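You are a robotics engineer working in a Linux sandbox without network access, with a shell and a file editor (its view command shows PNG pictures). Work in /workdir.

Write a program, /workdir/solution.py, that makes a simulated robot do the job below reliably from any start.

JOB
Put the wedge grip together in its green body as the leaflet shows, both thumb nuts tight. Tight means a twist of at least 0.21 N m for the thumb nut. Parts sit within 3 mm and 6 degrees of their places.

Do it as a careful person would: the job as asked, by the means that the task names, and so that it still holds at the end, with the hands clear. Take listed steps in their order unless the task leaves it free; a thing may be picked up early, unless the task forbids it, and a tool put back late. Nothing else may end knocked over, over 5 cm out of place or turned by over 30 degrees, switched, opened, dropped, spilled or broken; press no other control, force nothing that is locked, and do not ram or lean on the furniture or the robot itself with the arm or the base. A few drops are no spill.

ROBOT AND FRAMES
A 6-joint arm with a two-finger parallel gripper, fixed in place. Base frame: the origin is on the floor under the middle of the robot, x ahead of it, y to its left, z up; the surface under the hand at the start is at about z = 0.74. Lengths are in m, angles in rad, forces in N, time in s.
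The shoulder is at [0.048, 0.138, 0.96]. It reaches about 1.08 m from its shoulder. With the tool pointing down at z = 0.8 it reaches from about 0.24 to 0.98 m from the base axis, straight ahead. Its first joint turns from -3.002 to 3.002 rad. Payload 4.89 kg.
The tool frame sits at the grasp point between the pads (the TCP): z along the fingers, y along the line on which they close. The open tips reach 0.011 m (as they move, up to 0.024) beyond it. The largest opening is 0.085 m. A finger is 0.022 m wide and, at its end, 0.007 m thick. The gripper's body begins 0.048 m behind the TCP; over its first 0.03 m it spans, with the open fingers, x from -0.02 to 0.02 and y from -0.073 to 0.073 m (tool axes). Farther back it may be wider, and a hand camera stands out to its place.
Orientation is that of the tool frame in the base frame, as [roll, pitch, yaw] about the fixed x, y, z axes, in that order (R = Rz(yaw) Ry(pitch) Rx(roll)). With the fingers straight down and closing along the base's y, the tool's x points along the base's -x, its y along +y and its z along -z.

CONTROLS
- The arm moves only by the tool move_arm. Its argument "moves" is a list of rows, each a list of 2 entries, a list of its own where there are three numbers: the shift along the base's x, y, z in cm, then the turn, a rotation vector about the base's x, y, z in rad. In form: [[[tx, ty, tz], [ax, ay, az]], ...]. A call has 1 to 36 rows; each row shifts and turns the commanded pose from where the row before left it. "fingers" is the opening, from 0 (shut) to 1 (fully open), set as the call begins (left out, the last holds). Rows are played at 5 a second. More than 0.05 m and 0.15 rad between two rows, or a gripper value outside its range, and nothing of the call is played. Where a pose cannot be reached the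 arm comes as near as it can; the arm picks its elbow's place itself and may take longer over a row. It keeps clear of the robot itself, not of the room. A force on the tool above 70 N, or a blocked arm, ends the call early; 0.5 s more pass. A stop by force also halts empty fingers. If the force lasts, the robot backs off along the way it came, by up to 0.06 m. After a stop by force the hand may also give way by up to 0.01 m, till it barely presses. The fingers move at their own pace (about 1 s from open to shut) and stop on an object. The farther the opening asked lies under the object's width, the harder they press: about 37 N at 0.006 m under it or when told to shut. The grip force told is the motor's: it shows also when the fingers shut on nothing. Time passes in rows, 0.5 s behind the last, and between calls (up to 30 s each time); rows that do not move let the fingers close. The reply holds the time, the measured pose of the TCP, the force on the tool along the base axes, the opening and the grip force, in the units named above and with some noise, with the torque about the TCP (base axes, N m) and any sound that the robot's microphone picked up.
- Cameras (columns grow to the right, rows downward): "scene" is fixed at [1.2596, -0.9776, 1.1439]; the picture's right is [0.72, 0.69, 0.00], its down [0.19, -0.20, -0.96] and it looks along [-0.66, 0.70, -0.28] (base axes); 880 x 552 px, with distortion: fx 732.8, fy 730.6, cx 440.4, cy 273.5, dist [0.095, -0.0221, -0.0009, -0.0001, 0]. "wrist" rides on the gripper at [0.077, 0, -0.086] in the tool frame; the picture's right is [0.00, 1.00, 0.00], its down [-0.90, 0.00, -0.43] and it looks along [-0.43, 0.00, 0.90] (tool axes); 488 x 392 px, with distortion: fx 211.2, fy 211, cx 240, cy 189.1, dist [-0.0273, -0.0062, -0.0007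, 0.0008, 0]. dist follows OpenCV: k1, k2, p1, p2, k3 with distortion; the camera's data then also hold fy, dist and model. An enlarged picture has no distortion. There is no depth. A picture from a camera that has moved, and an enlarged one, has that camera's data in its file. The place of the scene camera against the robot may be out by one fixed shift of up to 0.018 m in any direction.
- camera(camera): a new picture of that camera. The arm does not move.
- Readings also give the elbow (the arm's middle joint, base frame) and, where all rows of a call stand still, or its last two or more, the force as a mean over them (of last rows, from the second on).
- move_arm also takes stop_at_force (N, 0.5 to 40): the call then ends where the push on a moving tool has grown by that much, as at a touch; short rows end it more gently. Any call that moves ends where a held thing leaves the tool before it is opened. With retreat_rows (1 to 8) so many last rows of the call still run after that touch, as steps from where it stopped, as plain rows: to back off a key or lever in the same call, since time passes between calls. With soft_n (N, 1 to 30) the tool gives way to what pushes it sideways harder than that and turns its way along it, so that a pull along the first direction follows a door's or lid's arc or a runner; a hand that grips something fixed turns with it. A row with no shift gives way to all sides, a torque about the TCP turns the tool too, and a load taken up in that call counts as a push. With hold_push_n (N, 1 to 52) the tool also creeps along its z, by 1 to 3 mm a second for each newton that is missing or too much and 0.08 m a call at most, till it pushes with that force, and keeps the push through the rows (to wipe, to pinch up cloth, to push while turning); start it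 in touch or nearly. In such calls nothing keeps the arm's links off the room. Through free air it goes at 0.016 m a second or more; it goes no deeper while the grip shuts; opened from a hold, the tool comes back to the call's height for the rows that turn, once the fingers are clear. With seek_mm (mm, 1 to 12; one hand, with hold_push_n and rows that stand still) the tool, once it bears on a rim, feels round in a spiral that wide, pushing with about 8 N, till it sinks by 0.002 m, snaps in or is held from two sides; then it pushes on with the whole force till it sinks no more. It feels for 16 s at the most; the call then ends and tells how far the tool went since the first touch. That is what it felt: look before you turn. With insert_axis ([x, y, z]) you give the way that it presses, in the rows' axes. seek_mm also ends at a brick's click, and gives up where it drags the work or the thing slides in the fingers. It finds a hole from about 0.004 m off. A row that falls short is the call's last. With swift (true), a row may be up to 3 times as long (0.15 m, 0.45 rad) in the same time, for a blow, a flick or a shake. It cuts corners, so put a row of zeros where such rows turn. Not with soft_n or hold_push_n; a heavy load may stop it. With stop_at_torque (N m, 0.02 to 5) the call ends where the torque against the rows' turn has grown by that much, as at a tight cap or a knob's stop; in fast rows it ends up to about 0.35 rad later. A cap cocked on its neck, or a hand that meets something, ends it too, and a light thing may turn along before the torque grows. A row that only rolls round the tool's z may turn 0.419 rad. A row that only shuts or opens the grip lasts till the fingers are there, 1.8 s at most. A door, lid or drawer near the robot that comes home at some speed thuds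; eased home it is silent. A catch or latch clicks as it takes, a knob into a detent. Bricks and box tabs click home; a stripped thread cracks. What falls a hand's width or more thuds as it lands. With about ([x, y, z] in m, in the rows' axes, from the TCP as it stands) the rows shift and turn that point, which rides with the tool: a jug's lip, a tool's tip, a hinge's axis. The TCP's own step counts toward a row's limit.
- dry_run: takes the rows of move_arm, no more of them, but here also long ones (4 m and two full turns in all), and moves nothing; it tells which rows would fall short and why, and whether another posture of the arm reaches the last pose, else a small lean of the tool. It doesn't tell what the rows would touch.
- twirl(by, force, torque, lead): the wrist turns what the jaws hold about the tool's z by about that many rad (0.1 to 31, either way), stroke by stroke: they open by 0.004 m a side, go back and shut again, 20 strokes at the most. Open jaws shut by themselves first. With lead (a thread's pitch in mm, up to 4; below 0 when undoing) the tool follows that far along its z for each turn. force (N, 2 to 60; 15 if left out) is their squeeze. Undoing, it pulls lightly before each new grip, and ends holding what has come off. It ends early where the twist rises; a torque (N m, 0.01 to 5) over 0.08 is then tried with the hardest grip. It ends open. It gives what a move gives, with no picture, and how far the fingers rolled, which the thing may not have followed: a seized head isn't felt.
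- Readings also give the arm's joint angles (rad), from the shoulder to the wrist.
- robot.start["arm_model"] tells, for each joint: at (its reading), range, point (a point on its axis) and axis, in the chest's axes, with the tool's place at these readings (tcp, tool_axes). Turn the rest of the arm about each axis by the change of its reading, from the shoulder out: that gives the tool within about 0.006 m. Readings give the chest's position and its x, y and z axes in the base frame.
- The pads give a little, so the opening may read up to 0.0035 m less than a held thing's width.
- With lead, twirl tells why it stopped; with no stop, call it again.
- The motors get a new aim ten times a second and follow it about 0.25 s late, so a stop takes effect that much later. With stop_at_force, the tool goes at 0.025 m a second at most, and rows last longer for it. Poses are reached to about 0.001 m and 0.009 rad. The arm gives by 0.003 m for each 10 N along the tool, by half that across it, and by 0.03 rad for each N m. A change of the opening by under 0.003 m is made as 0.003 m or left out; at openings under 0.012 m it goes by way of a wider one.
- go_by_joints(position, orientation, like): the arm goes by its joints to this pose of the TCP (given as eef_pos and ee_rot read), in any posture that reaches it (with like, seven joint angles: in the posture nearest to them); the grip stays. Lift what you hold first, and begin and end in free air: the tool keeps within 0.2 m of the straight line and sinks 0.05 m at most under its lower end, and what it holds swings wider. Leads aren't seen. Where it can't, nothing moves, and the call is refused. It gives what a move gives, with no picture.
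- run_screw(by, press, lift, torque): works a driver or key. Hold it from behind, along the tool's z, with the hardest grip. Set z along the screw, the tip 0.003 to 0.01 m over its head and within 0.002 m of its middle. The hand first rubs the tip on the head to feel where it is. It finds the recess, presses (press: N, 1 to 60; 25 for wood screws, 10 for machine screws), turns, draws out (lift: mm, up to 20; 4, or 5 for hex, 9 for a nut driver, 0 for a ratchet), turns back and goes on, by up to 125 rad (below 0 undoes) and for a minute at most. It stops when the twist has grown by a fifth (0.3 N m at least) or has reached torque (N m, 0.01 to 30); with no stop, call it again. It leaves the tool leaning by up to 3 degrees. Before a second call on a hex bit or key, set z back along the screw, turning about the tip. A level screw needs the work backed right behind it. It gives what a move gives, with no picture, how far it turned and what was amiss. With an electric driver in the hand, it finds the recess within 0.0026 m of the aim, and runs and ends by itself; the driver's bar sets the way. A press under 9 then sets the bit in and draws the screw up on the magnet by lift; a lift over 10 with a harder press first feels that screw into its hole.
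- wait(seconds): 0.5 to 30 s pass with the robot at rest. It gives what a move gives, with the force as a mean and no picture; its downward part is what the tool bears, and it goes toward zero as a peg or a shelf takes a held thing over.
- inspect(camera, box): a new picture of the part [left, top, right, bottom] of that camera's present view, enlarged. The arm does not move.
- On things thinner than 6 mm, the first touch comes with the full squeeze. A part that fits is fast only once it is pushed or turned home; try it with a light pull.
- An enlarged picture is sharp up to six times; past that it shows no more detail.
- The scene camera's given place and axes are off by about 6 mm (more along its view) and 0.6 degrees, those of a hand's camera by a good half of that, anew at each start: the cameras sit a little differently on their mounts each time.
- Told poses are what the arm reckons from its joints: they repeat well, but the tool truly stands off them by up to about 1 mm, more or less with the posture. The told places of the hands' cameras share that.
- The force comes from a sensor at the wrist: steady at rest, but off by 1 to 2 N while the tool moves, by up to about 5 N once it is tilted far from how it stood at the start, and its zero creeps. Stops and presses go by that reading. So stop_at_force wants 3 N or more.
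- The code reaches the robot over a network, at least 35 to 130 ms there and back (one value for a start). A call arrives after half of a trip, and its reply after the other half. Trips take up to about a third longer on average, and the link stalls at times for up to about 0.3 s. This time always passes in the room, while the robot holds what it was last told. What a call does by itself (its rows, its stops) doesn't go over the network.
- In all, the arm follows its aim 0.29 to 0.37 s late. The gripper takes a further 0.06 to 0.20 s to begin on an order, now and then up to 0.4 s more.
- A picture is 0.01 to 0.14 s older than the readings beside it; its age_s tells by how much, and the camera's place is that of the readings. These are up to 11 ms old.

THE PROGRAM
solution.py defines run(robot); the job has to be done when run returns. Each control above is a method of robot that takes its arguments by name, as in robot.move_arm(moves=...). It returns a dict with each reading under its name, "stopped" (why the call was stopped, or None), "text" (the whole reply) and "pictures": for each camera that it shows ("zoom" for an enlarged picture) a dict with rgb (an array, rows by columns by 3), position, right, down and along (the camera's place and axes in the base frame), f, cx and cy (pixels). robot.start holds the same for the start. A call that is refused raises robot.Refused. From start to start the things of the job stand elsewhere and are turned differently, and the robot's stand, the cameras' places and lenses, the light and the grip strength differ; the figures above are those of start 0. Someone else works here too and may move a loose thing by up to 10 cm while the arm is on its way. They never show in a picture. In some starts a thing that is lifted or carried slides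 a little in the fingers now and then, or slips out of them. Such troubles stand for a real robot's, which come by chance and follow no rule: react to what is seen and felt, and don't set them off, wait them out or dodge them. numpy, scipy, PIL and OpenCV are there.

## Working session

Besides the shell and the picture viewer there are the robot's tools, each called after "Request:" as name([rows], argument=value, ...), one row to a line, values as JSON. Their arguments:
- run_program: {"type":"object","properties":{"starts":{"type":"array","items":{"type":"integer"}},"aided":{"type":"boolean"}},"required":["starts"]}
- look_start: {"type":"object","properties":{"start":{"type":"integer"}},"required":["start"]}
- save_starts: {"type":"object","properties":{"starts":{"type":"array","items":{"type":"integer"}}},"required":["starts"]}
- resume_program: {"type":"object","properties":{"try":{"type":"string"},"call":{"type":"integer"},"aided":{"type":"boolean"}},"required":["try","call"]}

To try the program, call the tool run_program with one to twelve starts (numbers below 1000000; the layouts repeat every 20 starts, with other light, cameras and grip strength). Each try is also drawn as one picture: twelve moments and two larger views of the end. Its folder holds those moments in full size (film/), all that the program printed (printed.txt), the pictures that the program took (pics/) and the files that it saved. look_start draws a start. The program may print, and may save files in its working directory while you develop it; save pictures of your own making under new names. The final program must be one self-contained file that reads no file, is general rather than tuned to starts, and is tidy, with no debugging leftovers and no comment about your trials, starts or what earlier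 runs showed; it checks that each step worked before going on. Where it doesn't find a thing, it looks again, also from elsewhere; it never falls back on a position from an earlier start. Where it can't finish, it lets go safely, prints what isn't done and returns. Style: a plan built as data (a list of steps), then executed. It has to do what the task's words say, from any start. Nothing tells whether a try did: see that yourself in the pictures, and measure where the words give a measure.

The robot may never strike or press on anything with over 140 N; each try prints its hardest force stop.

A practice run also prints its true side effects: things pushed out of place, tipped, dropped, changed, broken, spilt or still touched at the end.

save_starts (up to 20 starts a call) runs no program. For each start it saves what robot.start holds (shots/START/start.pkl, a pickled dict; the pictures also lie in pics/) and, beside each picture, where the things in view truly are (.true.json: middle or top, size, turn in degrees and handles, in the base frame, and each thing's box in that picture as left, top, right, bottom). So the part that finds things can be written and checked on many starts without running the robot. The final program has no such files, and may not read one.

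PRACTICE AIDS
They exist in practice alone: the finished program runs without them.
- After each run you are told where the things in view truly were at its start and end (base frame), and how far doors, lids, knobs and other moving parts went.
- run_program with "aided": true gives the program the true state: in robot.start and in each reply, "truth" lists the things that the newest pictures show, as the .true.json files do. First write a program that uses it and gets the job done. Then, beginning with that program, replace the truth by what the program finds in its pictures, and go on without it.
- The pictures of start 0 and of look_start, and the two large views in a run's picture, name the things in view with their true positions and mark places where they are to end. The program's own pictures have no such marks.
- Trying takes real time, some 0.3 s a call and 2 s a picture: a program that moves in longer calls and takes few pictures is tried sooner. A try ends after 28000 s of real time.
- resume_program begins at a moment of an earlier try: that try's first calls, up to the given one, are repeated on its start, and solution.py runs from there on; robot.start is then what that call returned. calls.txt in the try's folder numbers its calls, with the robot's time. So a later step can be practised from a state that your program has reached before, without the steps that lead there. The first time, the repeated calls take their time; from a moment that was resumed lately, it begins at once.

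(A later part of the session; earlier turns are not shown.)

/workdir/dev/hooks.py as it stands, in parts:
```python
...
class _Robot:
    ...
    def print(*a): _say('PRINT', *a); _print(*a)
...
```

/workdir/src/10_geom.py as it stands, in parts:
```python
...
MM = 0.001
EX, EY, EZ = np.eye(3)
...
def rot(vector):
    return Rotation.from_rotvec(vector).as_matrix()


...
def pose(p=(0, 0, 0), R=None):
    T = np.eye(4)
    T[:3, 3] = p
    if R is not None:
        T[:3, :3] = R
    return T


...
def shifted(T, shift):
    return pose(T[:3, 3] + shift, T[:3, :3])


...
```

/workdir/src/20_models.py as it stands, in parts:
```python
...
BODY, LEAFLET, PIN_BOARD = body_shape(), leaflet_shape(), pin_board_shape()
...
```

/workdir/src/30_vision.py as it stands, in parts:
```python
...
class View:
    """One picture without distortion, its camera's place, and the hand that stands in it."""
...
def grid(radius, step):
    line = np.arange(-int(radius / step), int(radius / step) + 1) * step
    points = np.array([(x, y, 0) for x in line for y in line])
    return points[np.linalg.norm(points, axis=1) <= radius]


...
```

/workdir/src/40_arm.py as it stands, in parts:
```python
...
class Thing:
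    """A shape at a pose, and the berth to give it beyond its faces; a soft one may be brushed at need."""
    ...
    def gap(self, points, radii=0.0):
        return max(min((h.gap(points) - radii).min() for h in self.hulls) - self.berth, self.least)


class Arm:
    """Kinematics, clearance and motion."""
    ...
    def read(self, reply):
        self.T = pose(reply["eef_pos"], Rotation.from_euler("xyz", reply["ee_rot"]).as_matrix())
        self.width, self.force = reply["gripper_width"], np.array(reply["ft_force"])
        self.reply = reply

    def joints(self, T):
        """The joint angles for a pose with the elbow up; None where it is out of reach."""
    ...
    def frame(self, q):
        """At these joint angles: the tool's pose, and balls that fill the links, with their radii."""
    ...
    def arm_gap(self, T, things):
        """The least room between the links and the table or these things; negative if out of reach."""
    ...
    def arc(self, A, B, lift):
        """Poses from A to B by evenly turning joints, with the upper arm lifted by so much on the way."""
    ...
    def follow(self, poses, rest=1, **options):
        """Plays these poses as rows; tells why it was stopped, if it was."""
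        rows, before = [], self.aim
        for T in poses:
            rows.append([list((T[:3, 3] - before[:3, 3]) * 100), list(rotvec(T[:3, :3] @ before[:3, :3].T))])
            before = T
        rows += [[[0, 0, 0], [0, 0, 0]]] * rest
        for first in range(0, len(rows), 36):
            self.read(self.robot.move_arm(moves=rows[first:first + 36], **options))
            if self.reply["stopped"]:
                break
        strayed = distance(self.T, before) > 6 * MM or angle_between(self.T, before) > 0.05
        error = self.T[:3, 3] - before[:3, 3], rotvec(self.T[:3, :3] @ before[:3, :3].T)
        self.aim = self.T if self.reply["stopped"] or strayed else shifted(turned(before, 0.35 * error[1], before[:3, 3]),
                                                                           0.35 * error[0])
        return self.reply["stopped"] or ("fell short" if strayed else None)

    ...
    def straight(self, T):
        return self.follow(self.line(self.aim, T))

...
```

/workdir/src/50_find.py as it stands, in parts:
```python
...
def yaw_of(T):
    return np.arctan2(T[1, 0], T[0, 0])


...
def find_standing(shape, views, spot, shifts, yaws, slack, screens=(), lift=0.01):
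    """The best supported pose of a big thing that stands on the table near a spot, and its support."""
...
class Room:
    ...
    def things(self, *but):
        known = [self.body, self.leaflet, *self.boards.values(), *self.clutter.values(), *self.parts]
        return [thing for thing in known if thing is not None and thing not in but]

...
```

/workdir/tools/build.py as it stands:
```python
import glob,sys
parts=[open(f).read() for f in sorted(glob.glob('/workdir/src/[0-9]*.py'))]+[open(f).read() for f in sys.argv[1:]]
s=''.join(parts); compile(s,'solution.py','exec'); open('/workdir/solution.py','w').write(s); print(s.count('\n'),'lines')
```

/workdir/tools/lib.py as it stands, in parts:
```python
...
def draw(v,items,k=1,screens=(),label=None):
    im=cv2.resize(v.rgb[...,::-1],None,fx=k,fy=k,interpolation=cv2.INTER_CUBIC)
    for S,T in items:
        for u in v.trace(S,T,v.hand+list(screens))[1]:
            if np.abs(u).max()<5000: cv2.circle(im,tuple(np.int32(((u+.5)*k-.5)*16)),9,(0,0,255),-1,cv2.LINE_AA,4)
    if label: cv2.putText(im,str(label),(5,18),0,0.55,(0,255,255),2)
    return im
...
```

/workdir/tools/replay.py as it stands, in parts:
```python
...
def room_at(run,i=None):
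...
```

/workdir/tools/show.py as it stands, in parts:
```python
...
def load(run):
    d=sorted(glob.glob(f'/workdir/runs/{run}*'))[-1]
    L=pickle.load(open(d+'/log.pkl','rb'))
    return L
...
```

```bash
cd /workdir; awk '/STEP right toothed/{f=1} f' runs/015_start11/trace.txt | sed -e 's/move_arm //' -e 's/, /,/g' -e 's/the force on the tool changed.*/touch/' | grep -v "^      " | grep -v "PRINT\|reckon\|look_at" | grep -E "touch|^  [a-zA-Z]|STEP" | cut -c1-190 | head -48
```

```text
STEP right toothed jaw # 107
  choose [1.1s #107] cost 2.05 seats False w 40 open 54 rel 54 pick [995.7,296.3,767.8][180.0,45.0,-123.8] end [704.9,578.4,783.9][180.0,-45.0,130.6]
  choose [1.2s #107] cost 2.94 seats False w 40 open 54 rel 54 pick [722.0,240.6,769.9][174.1,-59.7,90.4] end [671.3,595.0,780.6][-180.0,30.0,175.6]
  examine [0.1s #109] True toothed jaw [1008.1,315.9,746.8][-43.7,90.0,12.6] views [55] [0.93] err[-0.9,-0.1,0.2] yaw 60.0 tilt 90
  examine [0.1s #112] True toothed jaw [1008.0,315.5,746.8][-171.5,90.0,-115.3] views [55,56] [0.75,0.82] err[-1.0,-0.5,0.2] yaw 60.0 tilt 90
  take TROUBLE the fingers met something on their way to the toothed jaw
  choose [0.6s #115] cost 2.03 seats False w 40 open 54 rel 54 pick [995.6,297.0,766.6][180.0,-45.0,56.2] end [704.0,579.5,782.5][180.0,45.0,-49.4]
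  choose [1.2s #115] cost 2.94 seats False w 40 open 54 rel 54 pick [722.0,240.6,769.9][174.1,-59.7,90.4] end [671.3,595.0,780.6][-180.0,30.0,175.6]
  examine [0.1s #117] True toothed jaw [1007.9,316.0,746.8][-14.3,90.0,42.0] views [57] [0.92] err[-1.1,-0.0,0.2] yaw 60.0 tilt 90
  examine [0.1s #119] True toothed jaw [1008.6,315.9,746.8][-0.0,90.0,56.3] views [57,58] [0.7,0.85] err[-0.4,-0.1,0.2] yaw 60.0 tilt 90
  take TROUBLE the fingers met something on their way to the toothed jaw
  choose [0.8s #122] cost 3.05 seats False w 40 open 54 rel 54 pick [995.5,296.2,768.0][-180.0,45.0,-123.7] end [704.9,578.4,783.9][180.0,-45.0,130.6]
  choose [1.2s #122] cost 2.94 seats False w 40 open 54 rel 54 pick [722.0,240.6,769.9][174.1,-59.7,90.4] end [671.3,595.0,780.6][-180.0,30.0,175.6]
  examine [0.1s #124] True toothed jaw [724.9,260.5,747.8][-103.1,86.5,-17.7] views [59] [0.88] err[-0.2,0.5,1.2] yaw -5.0 tilt 90
  examine [0.1s #126] True toothed jaw [724.6,260.4,747.5][-89.9,86.5,-4.4] views [59,60] [0.79,0.92] err[-0.5,0.4,0.9] yaw -5.0 tilt 90
  take [0.4s #130] cost 2.94 seats False w 40 open 54 rel 54 pick [721.6,240.1,769.6][173.0,-59.8,91.5] end [671.3,595.0,780.6][-180.0,30.0,175.6]
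    #135 12 {'stop_at_force': 4} t 251.4 [672.3,595.2,780.4] F [0.3,-0.8,-0.6] w 0.0401 21.1 stopped in row 8: touch
  set_down [0.8s #138] 
  choose [0.8s #138] cost 3.05 seats False w 40 open 54 rel 54 pick [995.5,296.2,768.0][-180.0,45.0,-123.7] end [794.0,442.0,783.8][180.0,-45.0,120.4]
  choose [0.2s #138] cost 0.56 seats True w 40 open 54 rel 48 pick [689.1,594.4,794.3][179.9,0.2,175.8] end [635.4,439.1,814.3][-179.8,0.4,-45.0]
  examine [0.1s #140] True toothed jaw [694.7,593.7,759.9][180.0,-0.0,-4.0] views [63] [0.88] err[-0.7,-0.2,0.9] yaw -4.0 tilt 180
  examine [0.1s #142] True toothed jaw [694.7,593.5,759.9][-180.0,0.0,-4.1] views [63,64] [0.87,0.88] err[-0.7,-0.4,0.9] yaw -4.0 tilt 180
  take [0.6s #146] cost 0.56 seats True w 40 open 54 rel 48 pick [690.2,593.8,794.1][180.0,-0.0,175.9] end [635.4,439.1,814.3][-179.8,0.4,-45.0]
    #156 10 {'stop_at_force': 8} t 292.2 [635.7,439.8,814.0] F [-0.6,-0.8,1.0] w 0.0401 20.5 stopped in row 10: touch
  insert [1.7s #156] height 0.0
  SEAT right toothed jaw off [-0.4,-0.5,-0.0] deg 0.3 views [71,72] err[-0.2,-0.3,0.9] yaw 135.0 tilt 180
STEP left toothed jaw # 161
  choose [0.9s #161] cost 3.05 seats False w 40 open 54 rel 54 pick [995.5,296.2,768.0][-180.0,45.0,-123.7] end [711.7,528.7,783.9][180.0,-45.0,127.9]
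  examine [0.1s #163] True toothed jaw [1008.5,316.0,746.8][27.7,90.0,83.9] views [73] [0.89] err[-0.5,0.0,0.2] yaw 60.0 tilt 90
  examine [0.1s #166] True toothed jaw [1008.3,315.3,746.7][-106.6,90.0,-50.3] views [73,74] [0.54,0.85] err[-0.7,-0.7,0.1] yaw 60.0 tilt 90
  take TROUBLE the fingers met something on their way to the toothed jaw
  choose [0.7s #169] cost 3.06 seats False w 40 open 54 rel 54 pick [995.9,296.7,766.5][180.0,-45.0,56.3] end [688.3,558.8,782.5][180.0,45.0,127.9]
  examine [0.1s #171] True toothed jaw [1008.0,316.1,746.8][16.5,90.0,72.8] views [75] [0.92] err[-1.0,0.1,0.2] yaw 60.0 tilt 90
  examine [0.1s #173] True toothed jaw [1008.7,315.9,746.8][3.4,90.0,59.7] views [75,76] [0.73,0.89] err[-0.3,-0.1,0.2] yaw 60.0 tilt 90
  take TROUBLE the fingers met something on their way to the toothed jaw
  choose [0.9s #176] cost 3.33 seats False w 40 open 54 rel 54 pick [995.9,296.9,771.0][180.0,30.0,-123.7] end [713.6,526.3,783.1][180.0,-60.0,127.9]
  examine [0.0s #178] True toothed jaw [1008.5,315.8,746.8][-5.0,90.0,51.2] views [77] [0.9] err[-0.5,-0.2,0.2] yaw 60.0 tilt 90
  examine [0.1s #180] True toothed jaw [1008.4,315.4,746.7][-19.2,90.0,37.0] views [77,78] [0.73,0.91] err[-0.6,-0.6,0.1] yaw 60.0 tilt 90
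  take TROUBLE the fingers met something on their way to the toothed jaw
  choose [1.1s #183] cost 4.01 seats False w 40 open 54 rel 54 pick [996.0,296.9,766.5][-180.0,45.0,-123.8] end [710.9,529.8,782.5][180.0,-45.0,127.9]
  examine [0.1s #185] True toothed jaw [1008.3,315.9,746.8][-66.8,90.0,-10.5] views [79] [0.92] err[-0.7,-0.1,0.2] yaw 60.0 tilt 90
  examine [0.1s #187] True toothed jaw [1008.2,315.5,746.7][-1.5,90.0,54.7] views [79,80] [0.8,0.83] err[-0.8,-0.5,0.1] yaw 60.0 tilt 90
  take TROUBLE the fingers met something on their way to the toothed jaw
  choose [0.8s #190] cost 4.05 seats False w 40 open 54 rel 54 pick [995.9,297.0,766.5][180.0,-45.0,56.3] end [688.3,558.8,782.5][180.0,45.0,127.9]
  examine [0.1s #192] True toothed jaw [1008.0,316.1,746.8][-12.4,90.0,43.9] views [81] [0.92] err[-1.0,0.1,0.2] yaw 60.0 tilt 90
  examine [0.1s #194] True toothed jaw [1008.6,315.5,746.8][1.4,90.0,57.7] views [81,82] [0.64,0.85] err[-0.4,-0.5,0.2] yaw 60.0 tilt 90
  take TROUBLE the fingers met something on their way to the toothed jaw
  choose [1.0s #197] cost 4.30 seats False w 40 open 54 rel 54 pick [995.9,296.4,771.0][180.0,30.0,-123.7] end [713.6,526.3,783.1][180.0,-60.0,127.9]
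```

```bash
cd /workdir && grep -E "#(10[89]|11[0-9]|17[6-9]|18[0-2]) " runs/015_start11/trace.txt | sed -e 's/move_arm //' -e 's/, /,/g' | cut -c1-260; grep -n "^11[2-4]" runs/015_start11/calls.txt | cut -c1-300; python tools/show.py 015_start11 55 56
```

```text
    #108 13  t 187.3 [986.6,315.8,842.8] F [-0.8,-0.3,-0.2] w 0.0371 0.1 
    #110 3 {'fingers': 0.633} t 189.3 [986.5,316.0,842.8] F [-0.7,-0.5,-0.4] w 0.0544 0.1 
    #111 12  t 192.4 [971.0,261.2,809.2] F [-1.5,-0.9,-1.3] w 0.0544 0.0 
    #113 2  t 193.8 [970.6,260.7,809.7] F [-1.0,-0.8,-0.8] w 0.0544 0.1 
    #114 16 {'stop_at_force': 6} t 198.4 [996.7,289.4,794.6] F [-1.0,-1.3,-0.8] w 0.0544 0.2 stopped in row 16: the arm was blocked (upper arm on something outside); the commanded pose is now the measured one
    #115 12 {'stop_at_force': 20} t 201.5 [971.9,260.9,809.2] F [-0.7,0.1,-1.1] w 0.0544 0.0 
    #116 12  t 206.6 [960.4,316.2,814.2] F [0.3,-0.7,-0.5] w 0.0544 0.1 
    #118 21  t 211.8 [972.1,262.4,809.0] F [-0.8,-0.3,-0.5] w 0.0541 0.1 
    #176 11 {'stop_at_force': 20} t 335.5 [973.8,262.3,808.1] F [-1.1,-0.2,-0.8] w 0.0537 0.1 
    #177 7  t 338.6 [972.1,278.7,830.0] F [-0.4,-1.2,0.3] w 0.0537 0.2 
    #179 28  t 345.2 [978.9,272.0,823.2] F [-1.2,-1.0,0.0] w 0.0537 0.0 
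    #181 2  t 346.6 [978.8,272.0,823.1] F [-1.0,-1.1,0.0] w 0.0537 0.1 
    #182 16 {'stop_at_force': 6} t 350.8 [995.1,288.8,803.9] F [-1.2,-1.2,-0.6] w 0.0537 0.1 stopped in row 14: the arm was blocked (upper arm on something outside); the commanded pose is now the measured one
112:112 192.6 s inspect
113:113 193.8 s move_arm
114:114 198.4 s move_arm
```

View /tmp/v.png

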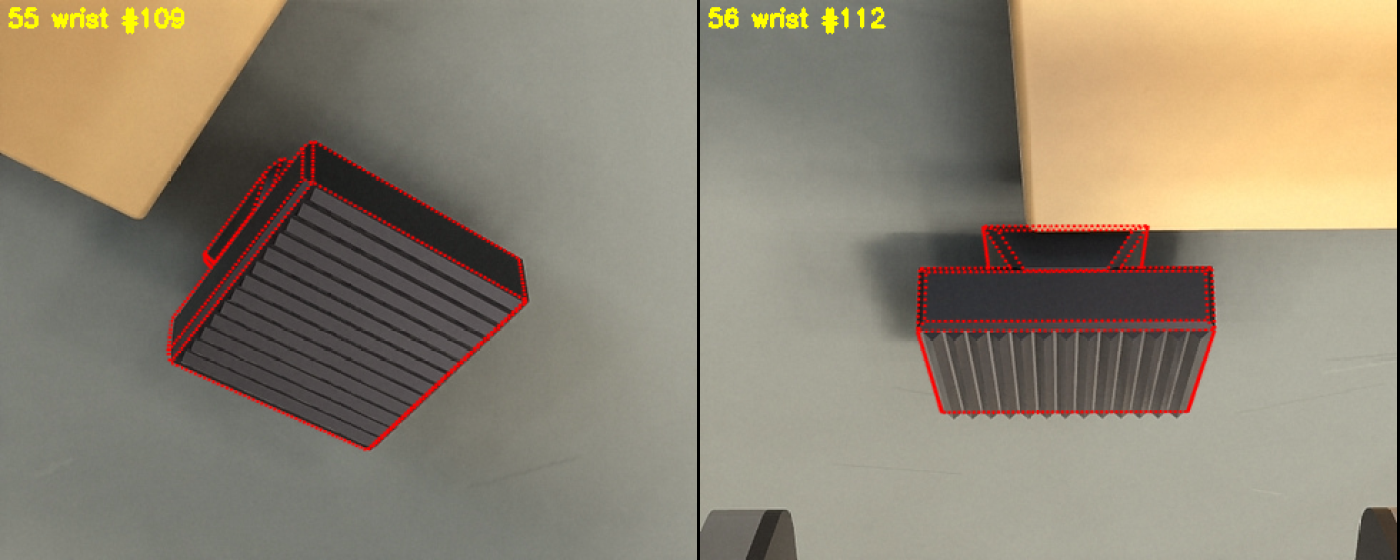

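```bash
cd /workdir && export OMP_NUM_THREADS=1 && cat > /tmp/t3.py <<'EOF'
exec(open('/workdir/tools/replay.py').read())
def P(p,e): return pose(np.array(p)*MM, Rotation.from_euler('xyz',e,degrees=True).as_matrix())
L,room,i=room_at('015_start11',55); arm=room.arm
print(room.leaflet and room.leaflet.T[:3,3], list(room.clutter))
for T in (P([996.7,289.4,794.6],[180,45,-123.8]),P([995.7,296.3,767.8],[180,45,-123.8])):
    q=arm.joints(T); _,balls,radii=arm.frame(q); print(q.round(2), arm.arm_gap(T,room.things()))
    if room.leaflet:
        g=np.min([h.gap(balls) for h in room.leaflet.hulls],0)-radii; print(g.min(), g.argmin(), balls[g.argmin()])
EOF
python /tmp/t3.py; grep survey runs/015_start11/trace.txt | cut -c1-220; ls runs/015_start11/film
```

```text
[0.4314 0.2644 0.7404] ['tub', 'washing']
[ 0.02  1.26  0.76  2.54  0.95 -0.8 ] 0.025258436129713492
0.026258436129713493 30 [0.4626 0.1443 1.0887]
[ 0.02  1.31  0.75  2.58  0.95 -0.79] 0.007493413495650172
0.008493413495650172 30 [0.4666 0.1477 1.0709]
  survey [55.3s #35] pics 25 body [635.4, 424.2, 740.4][-0.1, -0.0, 135.0] leaf [431.4, 264.4, 740.4][-0.0, -0.0, 130.9] boards [-1, 1] clutter ['tub', 'washing', 'cloth'] scene True
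00_0s.png
01_19s.png
02_70s.png
03_94s.png
04_122s.png
05_158s.png
06_187s.png
07_240s.png
08_302s.png
09_379s.png
10_474s.png
11_579s.png
```

View /workdir/runs/015_start11/film.png

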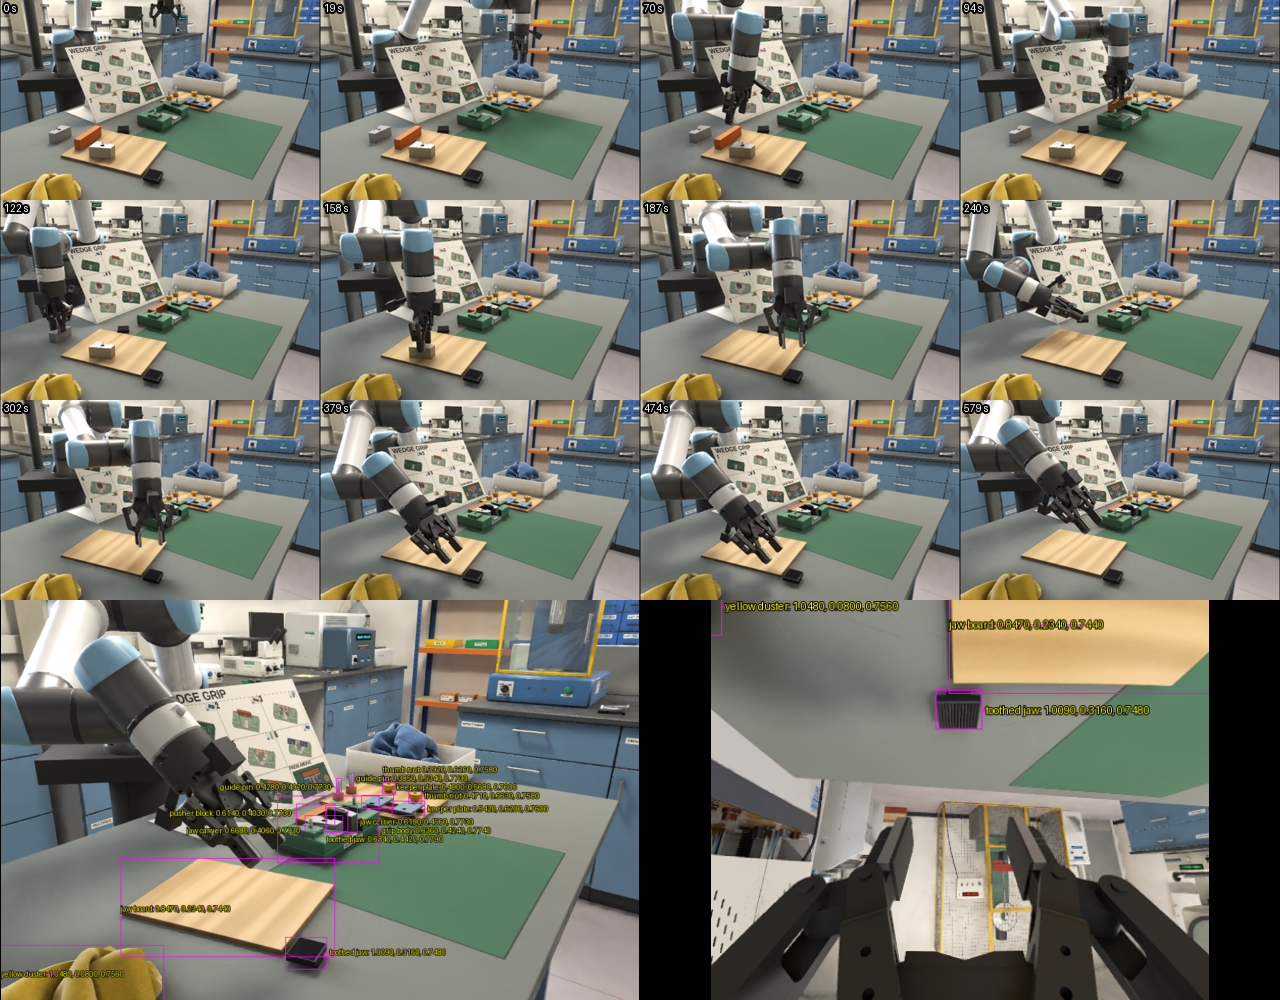

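```bash
cd /workdir && export OMP_NUM_THREADS=1 && cat > dev/probe.py <<'EOF'
import pickle
def run(robot):
    arm=Arm(robot); out=[]
    def J(): return np.delete(arm.reply['joint angles'],2)
    def P(q1,q2): return arm.frame(np.array([q1,q2,0.45,q2+0.45+0.9,1.57,0.0]))[0]
    def goq(T): return arm.follow(arm.arc(arm.aim,T,0)[::-2][::-1])
    arm.straight(shifted(arm.aim,0.15*EZ))
    for q1 in (-0.35,-0.2,-0.05,0.1,0.25,0.4,0.55,0.7):
        print(q1, goq(P(q1,0.8)), J().round(2))
        goq(P(q1,1.0))
        for q2 in np.arange(1.01,1.5,0.01):
            s=arm.follow([P(q1,q2)],rest=1)
            out.append((q1,q2,J(),s))
            if s or q2-J()[1]>0.012: break
        print('  ',q1,round(q2,3),J().round(3),s)
        r=robot.inspect(camera='scene',box=[0,0,440,276]); out.append(('pic',q1,r['pictures']['zoom'],r.get('truth')))
        arm.aim=arm.T; goq(P(q1,0.8))
    pickle.dump(out,open('out.pkl','wb'))
EOF
python tools/build.py dev/probe.py
```

```text
1760 lines
```

Request:
run_program(starts=[11], aided=true)

```text
start 11: the program ran to its end; ended at 442 s after 354 calls; force stops 0; side effects: none; picture: runs/016_start11/film.png
truly, at the start (base frame, m): pusher block middle [0.792, 0.15, 0.765], turned 147.0 degrees; jaw carrier middle [0.889, 0.192, 0.765], turned -33.0 degrees; toothed jaw middle [1.009, 0.316, 0.748], turned 60.0 degrees; jaw carrier middle [0.74, 0.061, 0.757], turned 63.0 degrees; toothed jaw middle [0.725, 0.26, 0.748], turned -5.0 degrees; guide pin middle [0.428, 0.492, 0.773], turned 135.0 degrees; keeper plate middle [0.542, 0.62, 0.76], turned -45.0 degrees; guide pin middle [0.385, 0.534, 0.773], turned 135.0 degrees; keeper plate middle [0.49, 0.568, 0.76], turned 135.0 degrees; thumb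 nut middle [0.471, 0.663, 0.758], turned 65.0 degrees; thumb nut middle [0.392, 0.626, 0.758], turned 135.0 degrees; wedge grip leaflet middle [0.432, 0.265, 0.873], turned 131.0 degrees; blue t-shirt middle [0.251, 0.723, 0.79], its own corners (two of the hem, then the upper outer ends) [[0.289, 0.626, 0.746], [0.28, 0.659, 0.745], [0.347, 0.683, 0.774], [0.337, 0.675, 0.748]], the middle of its top edge [0.226, 0.777, 0.825], 12% lying open; pin board middle [0.449, 0.598, 0.754], turned 135.0 degrees; laundry tub middle [0.252, 0.73, 0.78], turned 135.0 degrees
truly, at the end (base frame, m): pusher block middle [0.793, 0.15, 0.765], turned 147.0 degrees; jaw carrier middle [0.889, 0.192, 0.765], turned -33.0 degrees; toothed jaw middle [1.009, 0.316, 0.748], turned 60.0 degrees; jaw carrier middle [0.74, 0.061, 0.757], turned 63.0 degrees; toothed jaw middle [0.736, 0.262, 0.749], turned -33.0 degrees; guide pin middle [0.446, 0.512, 0.773], turned 139.0 degrees; keeper plate middle [0.551, 0.647, 0.76], turned -41.0 degrees; guide pin middle [0.401, 0.551, 0.773], turned 139.0 degrees; keeper plate middle [0.503, 0.591, 0.76], turned 138.0 degrees; thumb nut middle [0.478, 0.685, 0.758], turned 69.0 degrees; thumb nut middle [0.402, 0.643, 0.758], turned 139.0 degrees
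-0.35 None [-0.35  0.8   0.45  2.15  1.56  0.  ]
   -0.35 1.49 [-3.470e-01  1.491e+00  4.500e-01  2.841e+00  1.580e+00  2.000e-03] None
-0.2 None [-0.2   0.8   0.45  2.15  1.56 -0.  ]
   -0.2 1.49 [-2.010e-01  1.489e+00  4.490e-01  2.834e+00  1.569e+00 -2.000e-03] None
-0.05 None [-0.05  0.8   0.46  2.16  1.57  0.  ]
   -0.05 1.49 [-5.100e-02  1.487e+00  4.540e-01  2.840e+00  1.571e+00 -2.000e-03] None
0.1 None [ 0.1   0.8   0.46  2.16  1.57 -0.  ]
   0.1 1.49 [0.099 1.491 0.449 2.836 1.567 0.   ] None
0.25 None [0.25 0.8  0.45 2.15 1.57 0.  ]
   0.25 1.31 [0.251 1.302 0.452 2.665 1.571 0.003] fell short
0.4 None [0.4  0.8  0.46 2.15 1.57 0.  ]
   0.4 1.32 [0.396 1.278 0.499 2.688 1.564 0.   ] stopped in row 2: the arm was blocked (upper arm on something outside); the commanded pose is now the measured one
0.55 None [0.55 0.8  0.45 2.15 1.57 0.  ]
   0.55 1.3 [0.55  1.297 0.447 2.649 1.569 0.   ] fell short
0.7 None [0.7  0.8  0.45 2.15 1.57 0.  ]
   0.7 1.31 [ 7.000e-01  1.304e+00  4.500e-01  2.658e+00  1.567e+00 -2.000e-03] fell short
```

```bash
cd /workdir && export OMP_NUM_THREADS=1 && cat > /tmp/t4.py <<'EOF'
import pickle,numpy as np,cv2
o=pickle.load(open('/workdir/runs/016_start11/out.pkl','rb'))
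ims=[]
for x in o:
    if x[0]=='pic':
        im=cv2.resize(x[2]['rgb'][...,::-1],(520,326),interpolation=cv2.INTER_AREA).copy(); cv2.putText(im,str(x[1]),(5,20),0,.7,(0,255,255),2); ims.append(im)
        print(x[1],[(t['centre'],t['yaw'],t.get('tilt')) for t in x[3] or [] if 'leaf' in t['name']])
ims.append(ims[0]*0)
cv2.imwrite('/tmp/v.png',np.vstack([np.hstack(ims[i:i+3]) for i in (0,3,6)]))
EOF
python /tmp/t4.py
```

```text
-0.35 []
-0.2 []
-0.05 []
0.1 []
0.25 []
0.4 []
0.55 []
0.7 []
```

View /tmp/v.png

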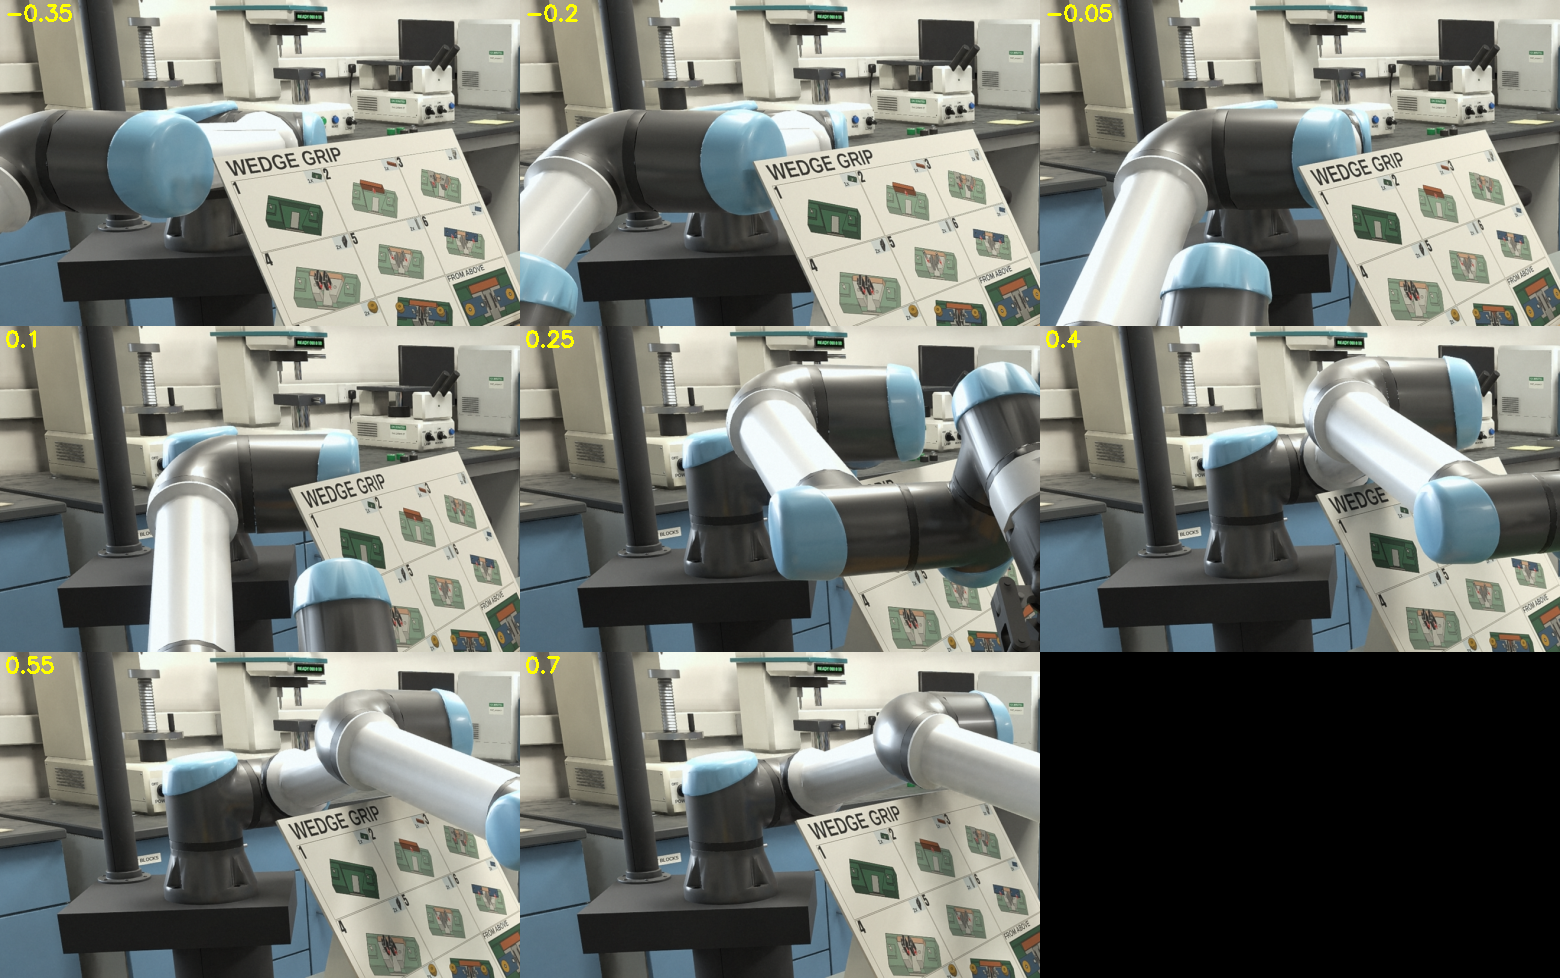

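```bash
cd /workdir && export OMP_NUM_THREADS=1 && cat > /tmp/t4.py <<'EOF'
exec(open('/workdir/tools/replay.py').read())
L,room,i=room_at('015_start11',55); arm=room.arm
mount=[l['mount'] for l in L if l['cam']=='scene'][-1]
o=pickle.load(open('/workdir/runs/016_start11/out.pkl','rb'))
T=room.leaflet.T; ims=[]
for k,x in enumerate(o):
    if x[0]!='pic': continue
    q=o[k-1][2]; v=View(x[2],mount)
    T,sc=find_standing(LEAFLET,[v],T[:3,3]*[1,1,0]+[0,0,arm.table],grid(0.05,0.003),yaw_of(T)+np.radians(np.arange(-10,11,1.)),0.002,(),1e-5)
    c=Thing(LEAFLET,T).hulls[0].corners; top=c[np.argsort(-c[:,2])[:2]]; top=top[np.argsort(top[:,1])]
    edge=top[0]+np.linspace(0,1,421)[:,None]*(top[1]-top[0])
    loc=(edge-arm.foot)@rot(q[0]*EZ)@rot(q[1]*EY)
    sel=(loc[:,1]>0.03)&(loc[:,1]<.25); l=loc[sel]
    print(x[1],q[:2].round(3),T[:3,3].round(3),round(np.degrees(yaw_of(T)),1),round(sc,2),l[[0,len(l)//2,-1]].round(3).tolist() if len(l) else loc[0].round(3))
    ims.append(cv2.resize(draw(v,[(LEAFLET,T)],1),(520,326),interpolation=cv2.INTER_AREA))
ims.append(ims[0]*0)
cv2.imwrite('/tmp/v.png',np.vstack([np.hstack(ims[i:i+3]) for i in (0,3,6)]))
EOF
python /tmp/t4.py
```

```text
-0.35 [-0.347  1.491] [0.429 0.268 0.74 ] 132.5 0.88 [[-0.011, 0.233, 0.42], [-0.012, 0.241, 0.404], [-0.013, 0.25, 0.388]]
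-0.2 [-0.201  1.489] [0.447 0.285 0.74 ] 137.5 0.89 [[-0.005, 0.202, 0.477], [-0.009, 0.226, 0.437], [-0.012, 0.25, 0.398]]
-0.05 [-0.051  1.487] [0.466 0.298 0.74 ] 144.9 0.93 [[0.001, 0.161, 0.542], [-0.005, 0.205, 0.471], [-0.011, 0.25, 0.401]]
0.1 [0.099 1.491] [0.428 0.321 0.74 ] 147.6 0.59 [[-0.002, 0.112, 0.533], [-0.009, 0.181, 0.445], [-0.016, 0.25, 0.357]]
0.25 [0.251 1.302] [0.478 0.31  0.74 ] 149.3 0.45 [[0.109, 0.031, 0.564], [0.08, 0.14, 0.459], [0.051, 0.249, 0.354]]
0.4 [0.396 1.278] [0.479 0.318 0.74 ] 145.6 0.5 [[0.105, 0.03, 0.502], [0.084, 0.14, 0.434], [0.064, 0.249, 0.367]]
0.55 [0.55  1.297] [0.482 0.317 0.74 ] 145.2 0.56 [[0.086, 0.03, 0.47], [0.074, 0.126, 0.43], [0.063, 0.22, 0.39]]
0.7 [0.7   1.304] [0.48  0.319 0.74 ] 144.9 0.7 [[0.077, 0.031, 0.452], [0.073, 0.097, 0.435], [0.068, 0.162, 0.419]]
```

```bash
cd /workdir && export OMP_NUM_THREADS=1 && cat > dev/probe.py <<'EOF'
import pickle
def run(robot):
    arm=Arm(robot); out=[]
    def J(): return np.delete(arm.reply['joint angles'],2)
    def P(q1,q2): return arm.frame(np.array([q1,q2,0.35,q2+0.35+1.1,1.57,0.0]))[0]
    def goq(T): return arm.follow(arm.arc(arm.aim,T,0)[::-2][::-1])
    arm.straight(shifted(arm.aim,0.15*EZ))
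    def leaf():
        r=robot.camera(camera='scene'); return [(t['centre'],t['yaw']) for t in r.get('truth') or [] if 'leaf' in t['name']]
    l=leaf(); zero=l and l[0][1]<110
    for q1 in ((-0.3,-0.5,-0.65,-0.8,-0.95) if zero else (0.7,0.5,0.35,0.2,0.05)):
        goq(P(q1,0.5))
        q0=0.7 if zero else 1.0
        goq(P(q1,q0))
        for q2 in np.arange(q0+.02,1.37,0.02):
            s=arm.follow([P(q1,q2)],rest=1)
            out.append((q1,q2,J(),s))
            if s or q2-J()[1]>0.008: break
        j=J()
        arm.aim=arm.T; goq(P(q1,0.5))
        print('  ',q1,round(q2,3),j[:3].round(3).tolist(),(s or '')[:60],leaf())
    pickle.dump(out,open('out.pkl','wb'))
EOF
python tools/build.py dev/probe.py
```

```text
1764 lines
```

Request:
run_program(starts=[11,3,0], aided=true)

```text
start 11: the program ran to its end; ended at 133 s after 84 calls; force stops 0; side effects: none; picture: runs/017_start11/film.png
truly, at the start (base frame, m): pusher block middle [0.792, 0.15, 0.765], turned 147.0 degrees; jaw carrier middle [0.889, 0.192, 0.765], turned -33.0 degrees; toothed jaw middle [1.009, 0.316, 0.748], turned 60.0 degrees; jaw carrier middle [0.74, 0.061, 0.757], turned 63.0 degrees; toothed jaw middle [0.725, 0.26, 0.748], turned -5.0 degrees; guide pin middle [0.428, 0.492, 0.773], turned 135.0 degrees; keeper plate middle [0.542, 0.62, 0.76], turned -45.0 degrees; guide pin middle [0.385, 0.534, 0.773], turned 135.0 degrees; keeper plate middle [0.49, 0.568, 0.76], turned 135.0 degrees; thumb nut middle [0.471, 0.663, 0.758], turned 65.0 degrees; thumb nut middle [0.392, 0.626, 0.758], turned 135.0 degrees; wedge grip leaflet middle [0.432, 0.265, 0.873], turned 131.0 degrees; blue t-shirt middle [0.251, 0.723, 0.79], its own corners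 (two of the hem, then the upper outer ends) [[0.289, 0.626, 0.746], [0.28, 0.659, 0.745], [0.347, 0.683, 0.774], [0.337, 0.675, 0.748]], the middle of its top edge [0.226, 0.777, 0.825], 12% lying open; pin board middle [0.449, 0.598, 0.754], turned 135.0 degrees; laundry tub middle [0.252, 0.73, 0.78], turned 135.0 degrees
truly, at the end (base frame, m): pusher block middle [0.792, 0.15, 0.765], turned 147.0 degrees; jaw carrier middle [0.889, 0.192, 0.765], turned -33.0 degrees; toothed jaw middle [1.009, 0.316, 0.748], turned 60.0 degrees; jaw carrier middle [0.74, 0.061, 0.757], turned 63.0 degrees; toothed jaw middle [0.725, 0.26, 0.748], turned -5.0 degrees; guide pin middle [0.428, 0.492, 0.773], turned 135.0 degrees; keeper plate middle [0.542, 0.62, 0.76], turned -45.0 degrees; guide pin middle [0.385, 0.534, 0.773], turned 135.0 degrees; keeper plate middle [0.49, 0.568, 0.76], turned 135.0 degrees; thumb nut middle [0.471, 0.663, 0.758], turned 65.0 degrees; thumb nut middle [0.392, 0.626, 0.758], turned 135.0 degrees
   0.7 1.28 [0.7, 1.272, 0.349] fell short []
   0.5 1.28 [0.499, 1.218, 0.421] stopped in row 2: the arm was blocked (upper arm on somethin []
   0.35 1.12 [0.349, 1.112, 0.367]  []
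   0.2 1.28 [0.201, 1.274, 0.353] fell short []
   0.05 1.28 [0.052, 1.278, 0.346] fell short []

start 3: the program ran to its end; ended at 155 s after 99 calls; force stops 0; side effects: none; picture: runs/017_start3/film.png
truly, at the start (base frame, m): pusher block middle [0.688, 0.195, 0.765], turned 124.0 degrees; jaw carrier middle [0.786, 0.118, 0.765], turned -56.0 degrees; toothed jaw middle [0.576, 0.206, 0.759], turned -139.0 degrees; jaw carrier middle [0.942, 0.171, 0.759], turned 47.0 degrees; toothed jaw middle [0.798, 0.223, 0.767], turned -75.0 degrees; guide pin middle [0.357, 0.421, 0.773], turned 135.0 degrees; keeper plate middle [0.472, 0.55, 0.76], turned -45.0 degrees; guide pin middle [0.315, 0.463, 0.773], turned 135.0 degrees; keeper plate middle [0.419, 0.497, 0.76], turned 135.0 degrees; thumb nut middle [0.394, 0.605, 0.758], turned 116.0 degrees; thumb nut middle [0.33, 0.567, 0.758], turned 91.0 degrees; wedge grip leaflet middle [0.371, 0.171, 0.873], turned 134.0 degrees; grip body middle [0.565, 0.353, 0.774], turned 135.0 degrees; jaw board middle [0.764, 0.172, 0.744], turned 124.0 degrees
truly, at the end (base frame, m): pusher block middle [0.688, 0.195, 0.765], turned 124.0 degrees; jaw carrier middle [0.786, 0.118, 0.765], turned -56.0 degrees; toothed jaw middle [0.576, 0.206, 0.759], turned -139.0 degrees; jaw carrier middle [0.942, 0.171, 0.759], turned 47.0 degrees; toothed jaw middle [0.798, 0.223, 0.767], turned -75.0 degrees; guide pin middle [0.357, 0.421, 0.773], turned 135.0 degrees; keeper plate middle [0.472, 0.55, 0.76], turned -45.0 degrees; guide pin middle [0.315, 0.463, 0.773], turned 135.0 degrees; keeper plate middle [0.419, 0.497, 0.76], turned 135.0 degrees; thumb nut middle [0.394, 0.605, 0.758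], turned 116.0 degrees; thumb nut middle [0.33, 0.567, 0.758], turned 91.0 degrees
   0.7 1.36 [0.696, 1.358, 0.354]  []
   0.5 1.3 [0.501, 1.253, 0.363] stopped in row 2: the arm was blocked (upper arm on somethin []
   0.35 1.28 [0.349, 1.241, 0.375] stopped in row 2: the arm was blocked (upper arm on somethin []
   0.2 1.3 [0.197, 1.244, 0.374] stopped in row 2: the arm was blocked (upper arm on somethin []
   0.05 1.3 [0.047, 1.258, 0.379] stopped in row 2: the arm was blocked (upper arm on somethin []

start 0: the program ran to its end; ended at 171 s after 112 calls; force stops 0; side effects: none; picture: runs/017_start0/film.png
truly, at the start (base frame, m): pusher block middle [0.538, -0.658, 0.757], turned 17.0 degrees; jaw carrier middle [0.588, -0.563, 0.765], turned -89.0 degrees; toothed jaw middle [0.765, -0.528, 0.759], turned 28.0 degrees; jaw carrier middle [0.49, -0.193, 0.757], turned -106.0 degrees; toothed jaw middle [0.411, -0.489, 0.759], turned 159.0 degrees; guide pin middle [0.5, -0.055, 0.773], turned 90.0 degrees; keeper plate middle [0.672, -0.045, 0.76], turned -90.0 degrees; guide pin middle [0.5, 0.005, 0.773], turned 90.0 degrees; keeper plate middle [0.598, -0.045, 0.76], turned 90.0 degrees; thumb nut middle [0.66, 0.065, 0.758], turned 90.0 degrees; thumb nut middle [0.596, 0.082, 0.758], turned 50.0 degrees; blue t-shirt middle [0.539, 0.233, 0.79], its own corners (two of the hem, then the upper outer ends) [[0.497, 0.137, 0.746], [0.515, 0.168, 0.745], [0.579, 0.137, 0.774], [0.565, 0.138, 0.748]], the middle of its top edge [0.56, 0.289, 0.825], 12% lying open; laundry tub middle [0.545, 0.238, 0.78], turned 90.0 degrees; pin board middle [0.59, 0.005, 0.754], turned 90.0 degrees
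truly, at the end (base frame, m): pusher block middle [0.538, -0.658, 0.757], turned 17.0 degrees; jaw carrier middle [0.588, -0.563, 0.765], turned -89.0 degrees; toothed jaw middle [0.765, -0.528, 0.759], turned 28.0 degrees; jaw carrier middle [0.49, -0.193, 0.757], turned -106.0 degrees; toothed jaw middle [0.411, -0.489, 0.759], turned 159.0 degrees; guide pin middle [0.5, -0.055, 0.773], turned 90.0 degrees; keeper plate middle [0.672, -0.045, 0.76], turned -90.0 degrees; guide pin middle [0.5, 0.005, 0.773], turned 90.0 degrees; keeper plate middle [0.598, -0.045, 0.76], turned 90.0 degrees; thumb nut middle [0.66, 0.065, 0.758], turned 90.0 degrees; thumb nut middle [0.596, 0.082, 0.758], turned 50.0 degrees
   0.7 1.36 [0.7, 1.363, 0.344]  []
   0.5 1.36 [0.499, 1.358, 0.356]  []
   0.35 1.36 [0.351, 1.36, 0.351]  []
   0.2 1.36 [0.199, 1.356, 0.358]  []
   0.05 1.36 [0.051, 1.354, 0.358]  []
```

```bash
cd /workdir && export OMP_NUM_THREADS=1 && cat > /tmp/t4.py <<'EOF'
exec(open('/workdir/tools/replay.py').read())
for run,pr in (('015_start11','017_start11'),('014_start3','017_start3')):
    L,room,i=room_at(run); arm=room.arm
    o=pickle.load(open(f'/workdir/runs/{pr}/out.pkl','rb'))
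    c=room.leaflet.hulls[0].corners; top=c[np.argsort(-c[:,2])[:2]]; top=top[np.argsort(top[:,1])]
    edge=top[0]+np.linspace(0,1,421)[:,None]*(top[1]-top[0])
    for q1 in sorted({x[0] for x in o}):
        xs=[x for x in o if x[0]==q1]; q=max((x[2] for x in xs),key=lambda q:q[1])
        loc=(edge-arm.foot)@rot(q[0]*EZ)@rot(q[1]*EY)
        pts=[loc[np.argmin(abs(loc[:,1]-s))].round(3).tolist() for s in (0.08,0.15,0.22)]
        print(pr,q1,[round(x[2][1],3) for x in xs[-3:]],pts, np.hypot(loc[:,0],loc[:,1]-.15).min().round(3))
EOF
python /tmp/t4.py
```

```text
017_start11 0.05 [np.float64(1.237), np.float64(1.258), np.float64(1.278)] [[0.086, 0.08, 0.439], [0.07, 0.15, 0.387], [0.054, 0.22, 0.335]] 0.068
017_start11 0.2 [np.float64(1.241), np.float64(1.257), np.float64(1.274)] [[0.079, 0.08, 0.41], [0.067, 0.15, 0.372], [0.056, 0.22, 0.335]] 0.066
017_start11 0.35 [np.float64(1.079), np.float64(1.098), np.float64(1.112)] [[0.136, 0.08, 0.377], [0.125, 0.15, 0.353], [0.113, 0.22, 0.329]] 0.123
017_start11 0.5 [np.float64(1.239), np.float64(1.253), np.float64(1.218)] [[0.08, 0.08, 0.387], [0.076, 0.15, 0.373], [0.071, 0.22, 0.358]] 0.075
017_start11 0.7 [np.float64(1.241), np.float64(1.257), np.float64(1.272)] [[0.075, 0.08, 0.395], [0.075, 0.15, 0.394], [0.074, 0.172, 0.394]] 0.075
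017_start3 0.05 [np.float64(1.258), np.float64(1.276), np.float64(1.258)] [[0.049, 0.08, 0.315], [0.031, 0.15, 0.256], [0.013, 0.22, 0.196]] 0.03
017_start3 0.2 [np.float64(1.255), np.float64(1.276), np.float64(1.244)] [[0.042, 0.08, 0.293], [0.029, 0.15, 0.249], [0.016, 0.22, 0.206]] 0.029
017_start3 0.35 [np.float64(1.236), np.float64(1.257), np.float64(1.241)] [[0.044, 0.08, 0.281], [0.035, 0.15, 0.251], [0.025, 0.22, 0.221]] 0.034
017_start3 0.5 [np.float64(1.258), np.float64(1.276), np.float64(1.253)] [[0.038, 0.08, 0.279], [0.033, 0.15, 0.26], [0.029, 0.189, 0.25]] 0.032
017_start3 0.7 [np.float64(1.323), np.float64(1.34), np.float64(1.358)] [[0.016, 0.08, 0.287], [0.016, 0.138, 0.282], [0.016, 0.138, 0.282]] 0.02
```

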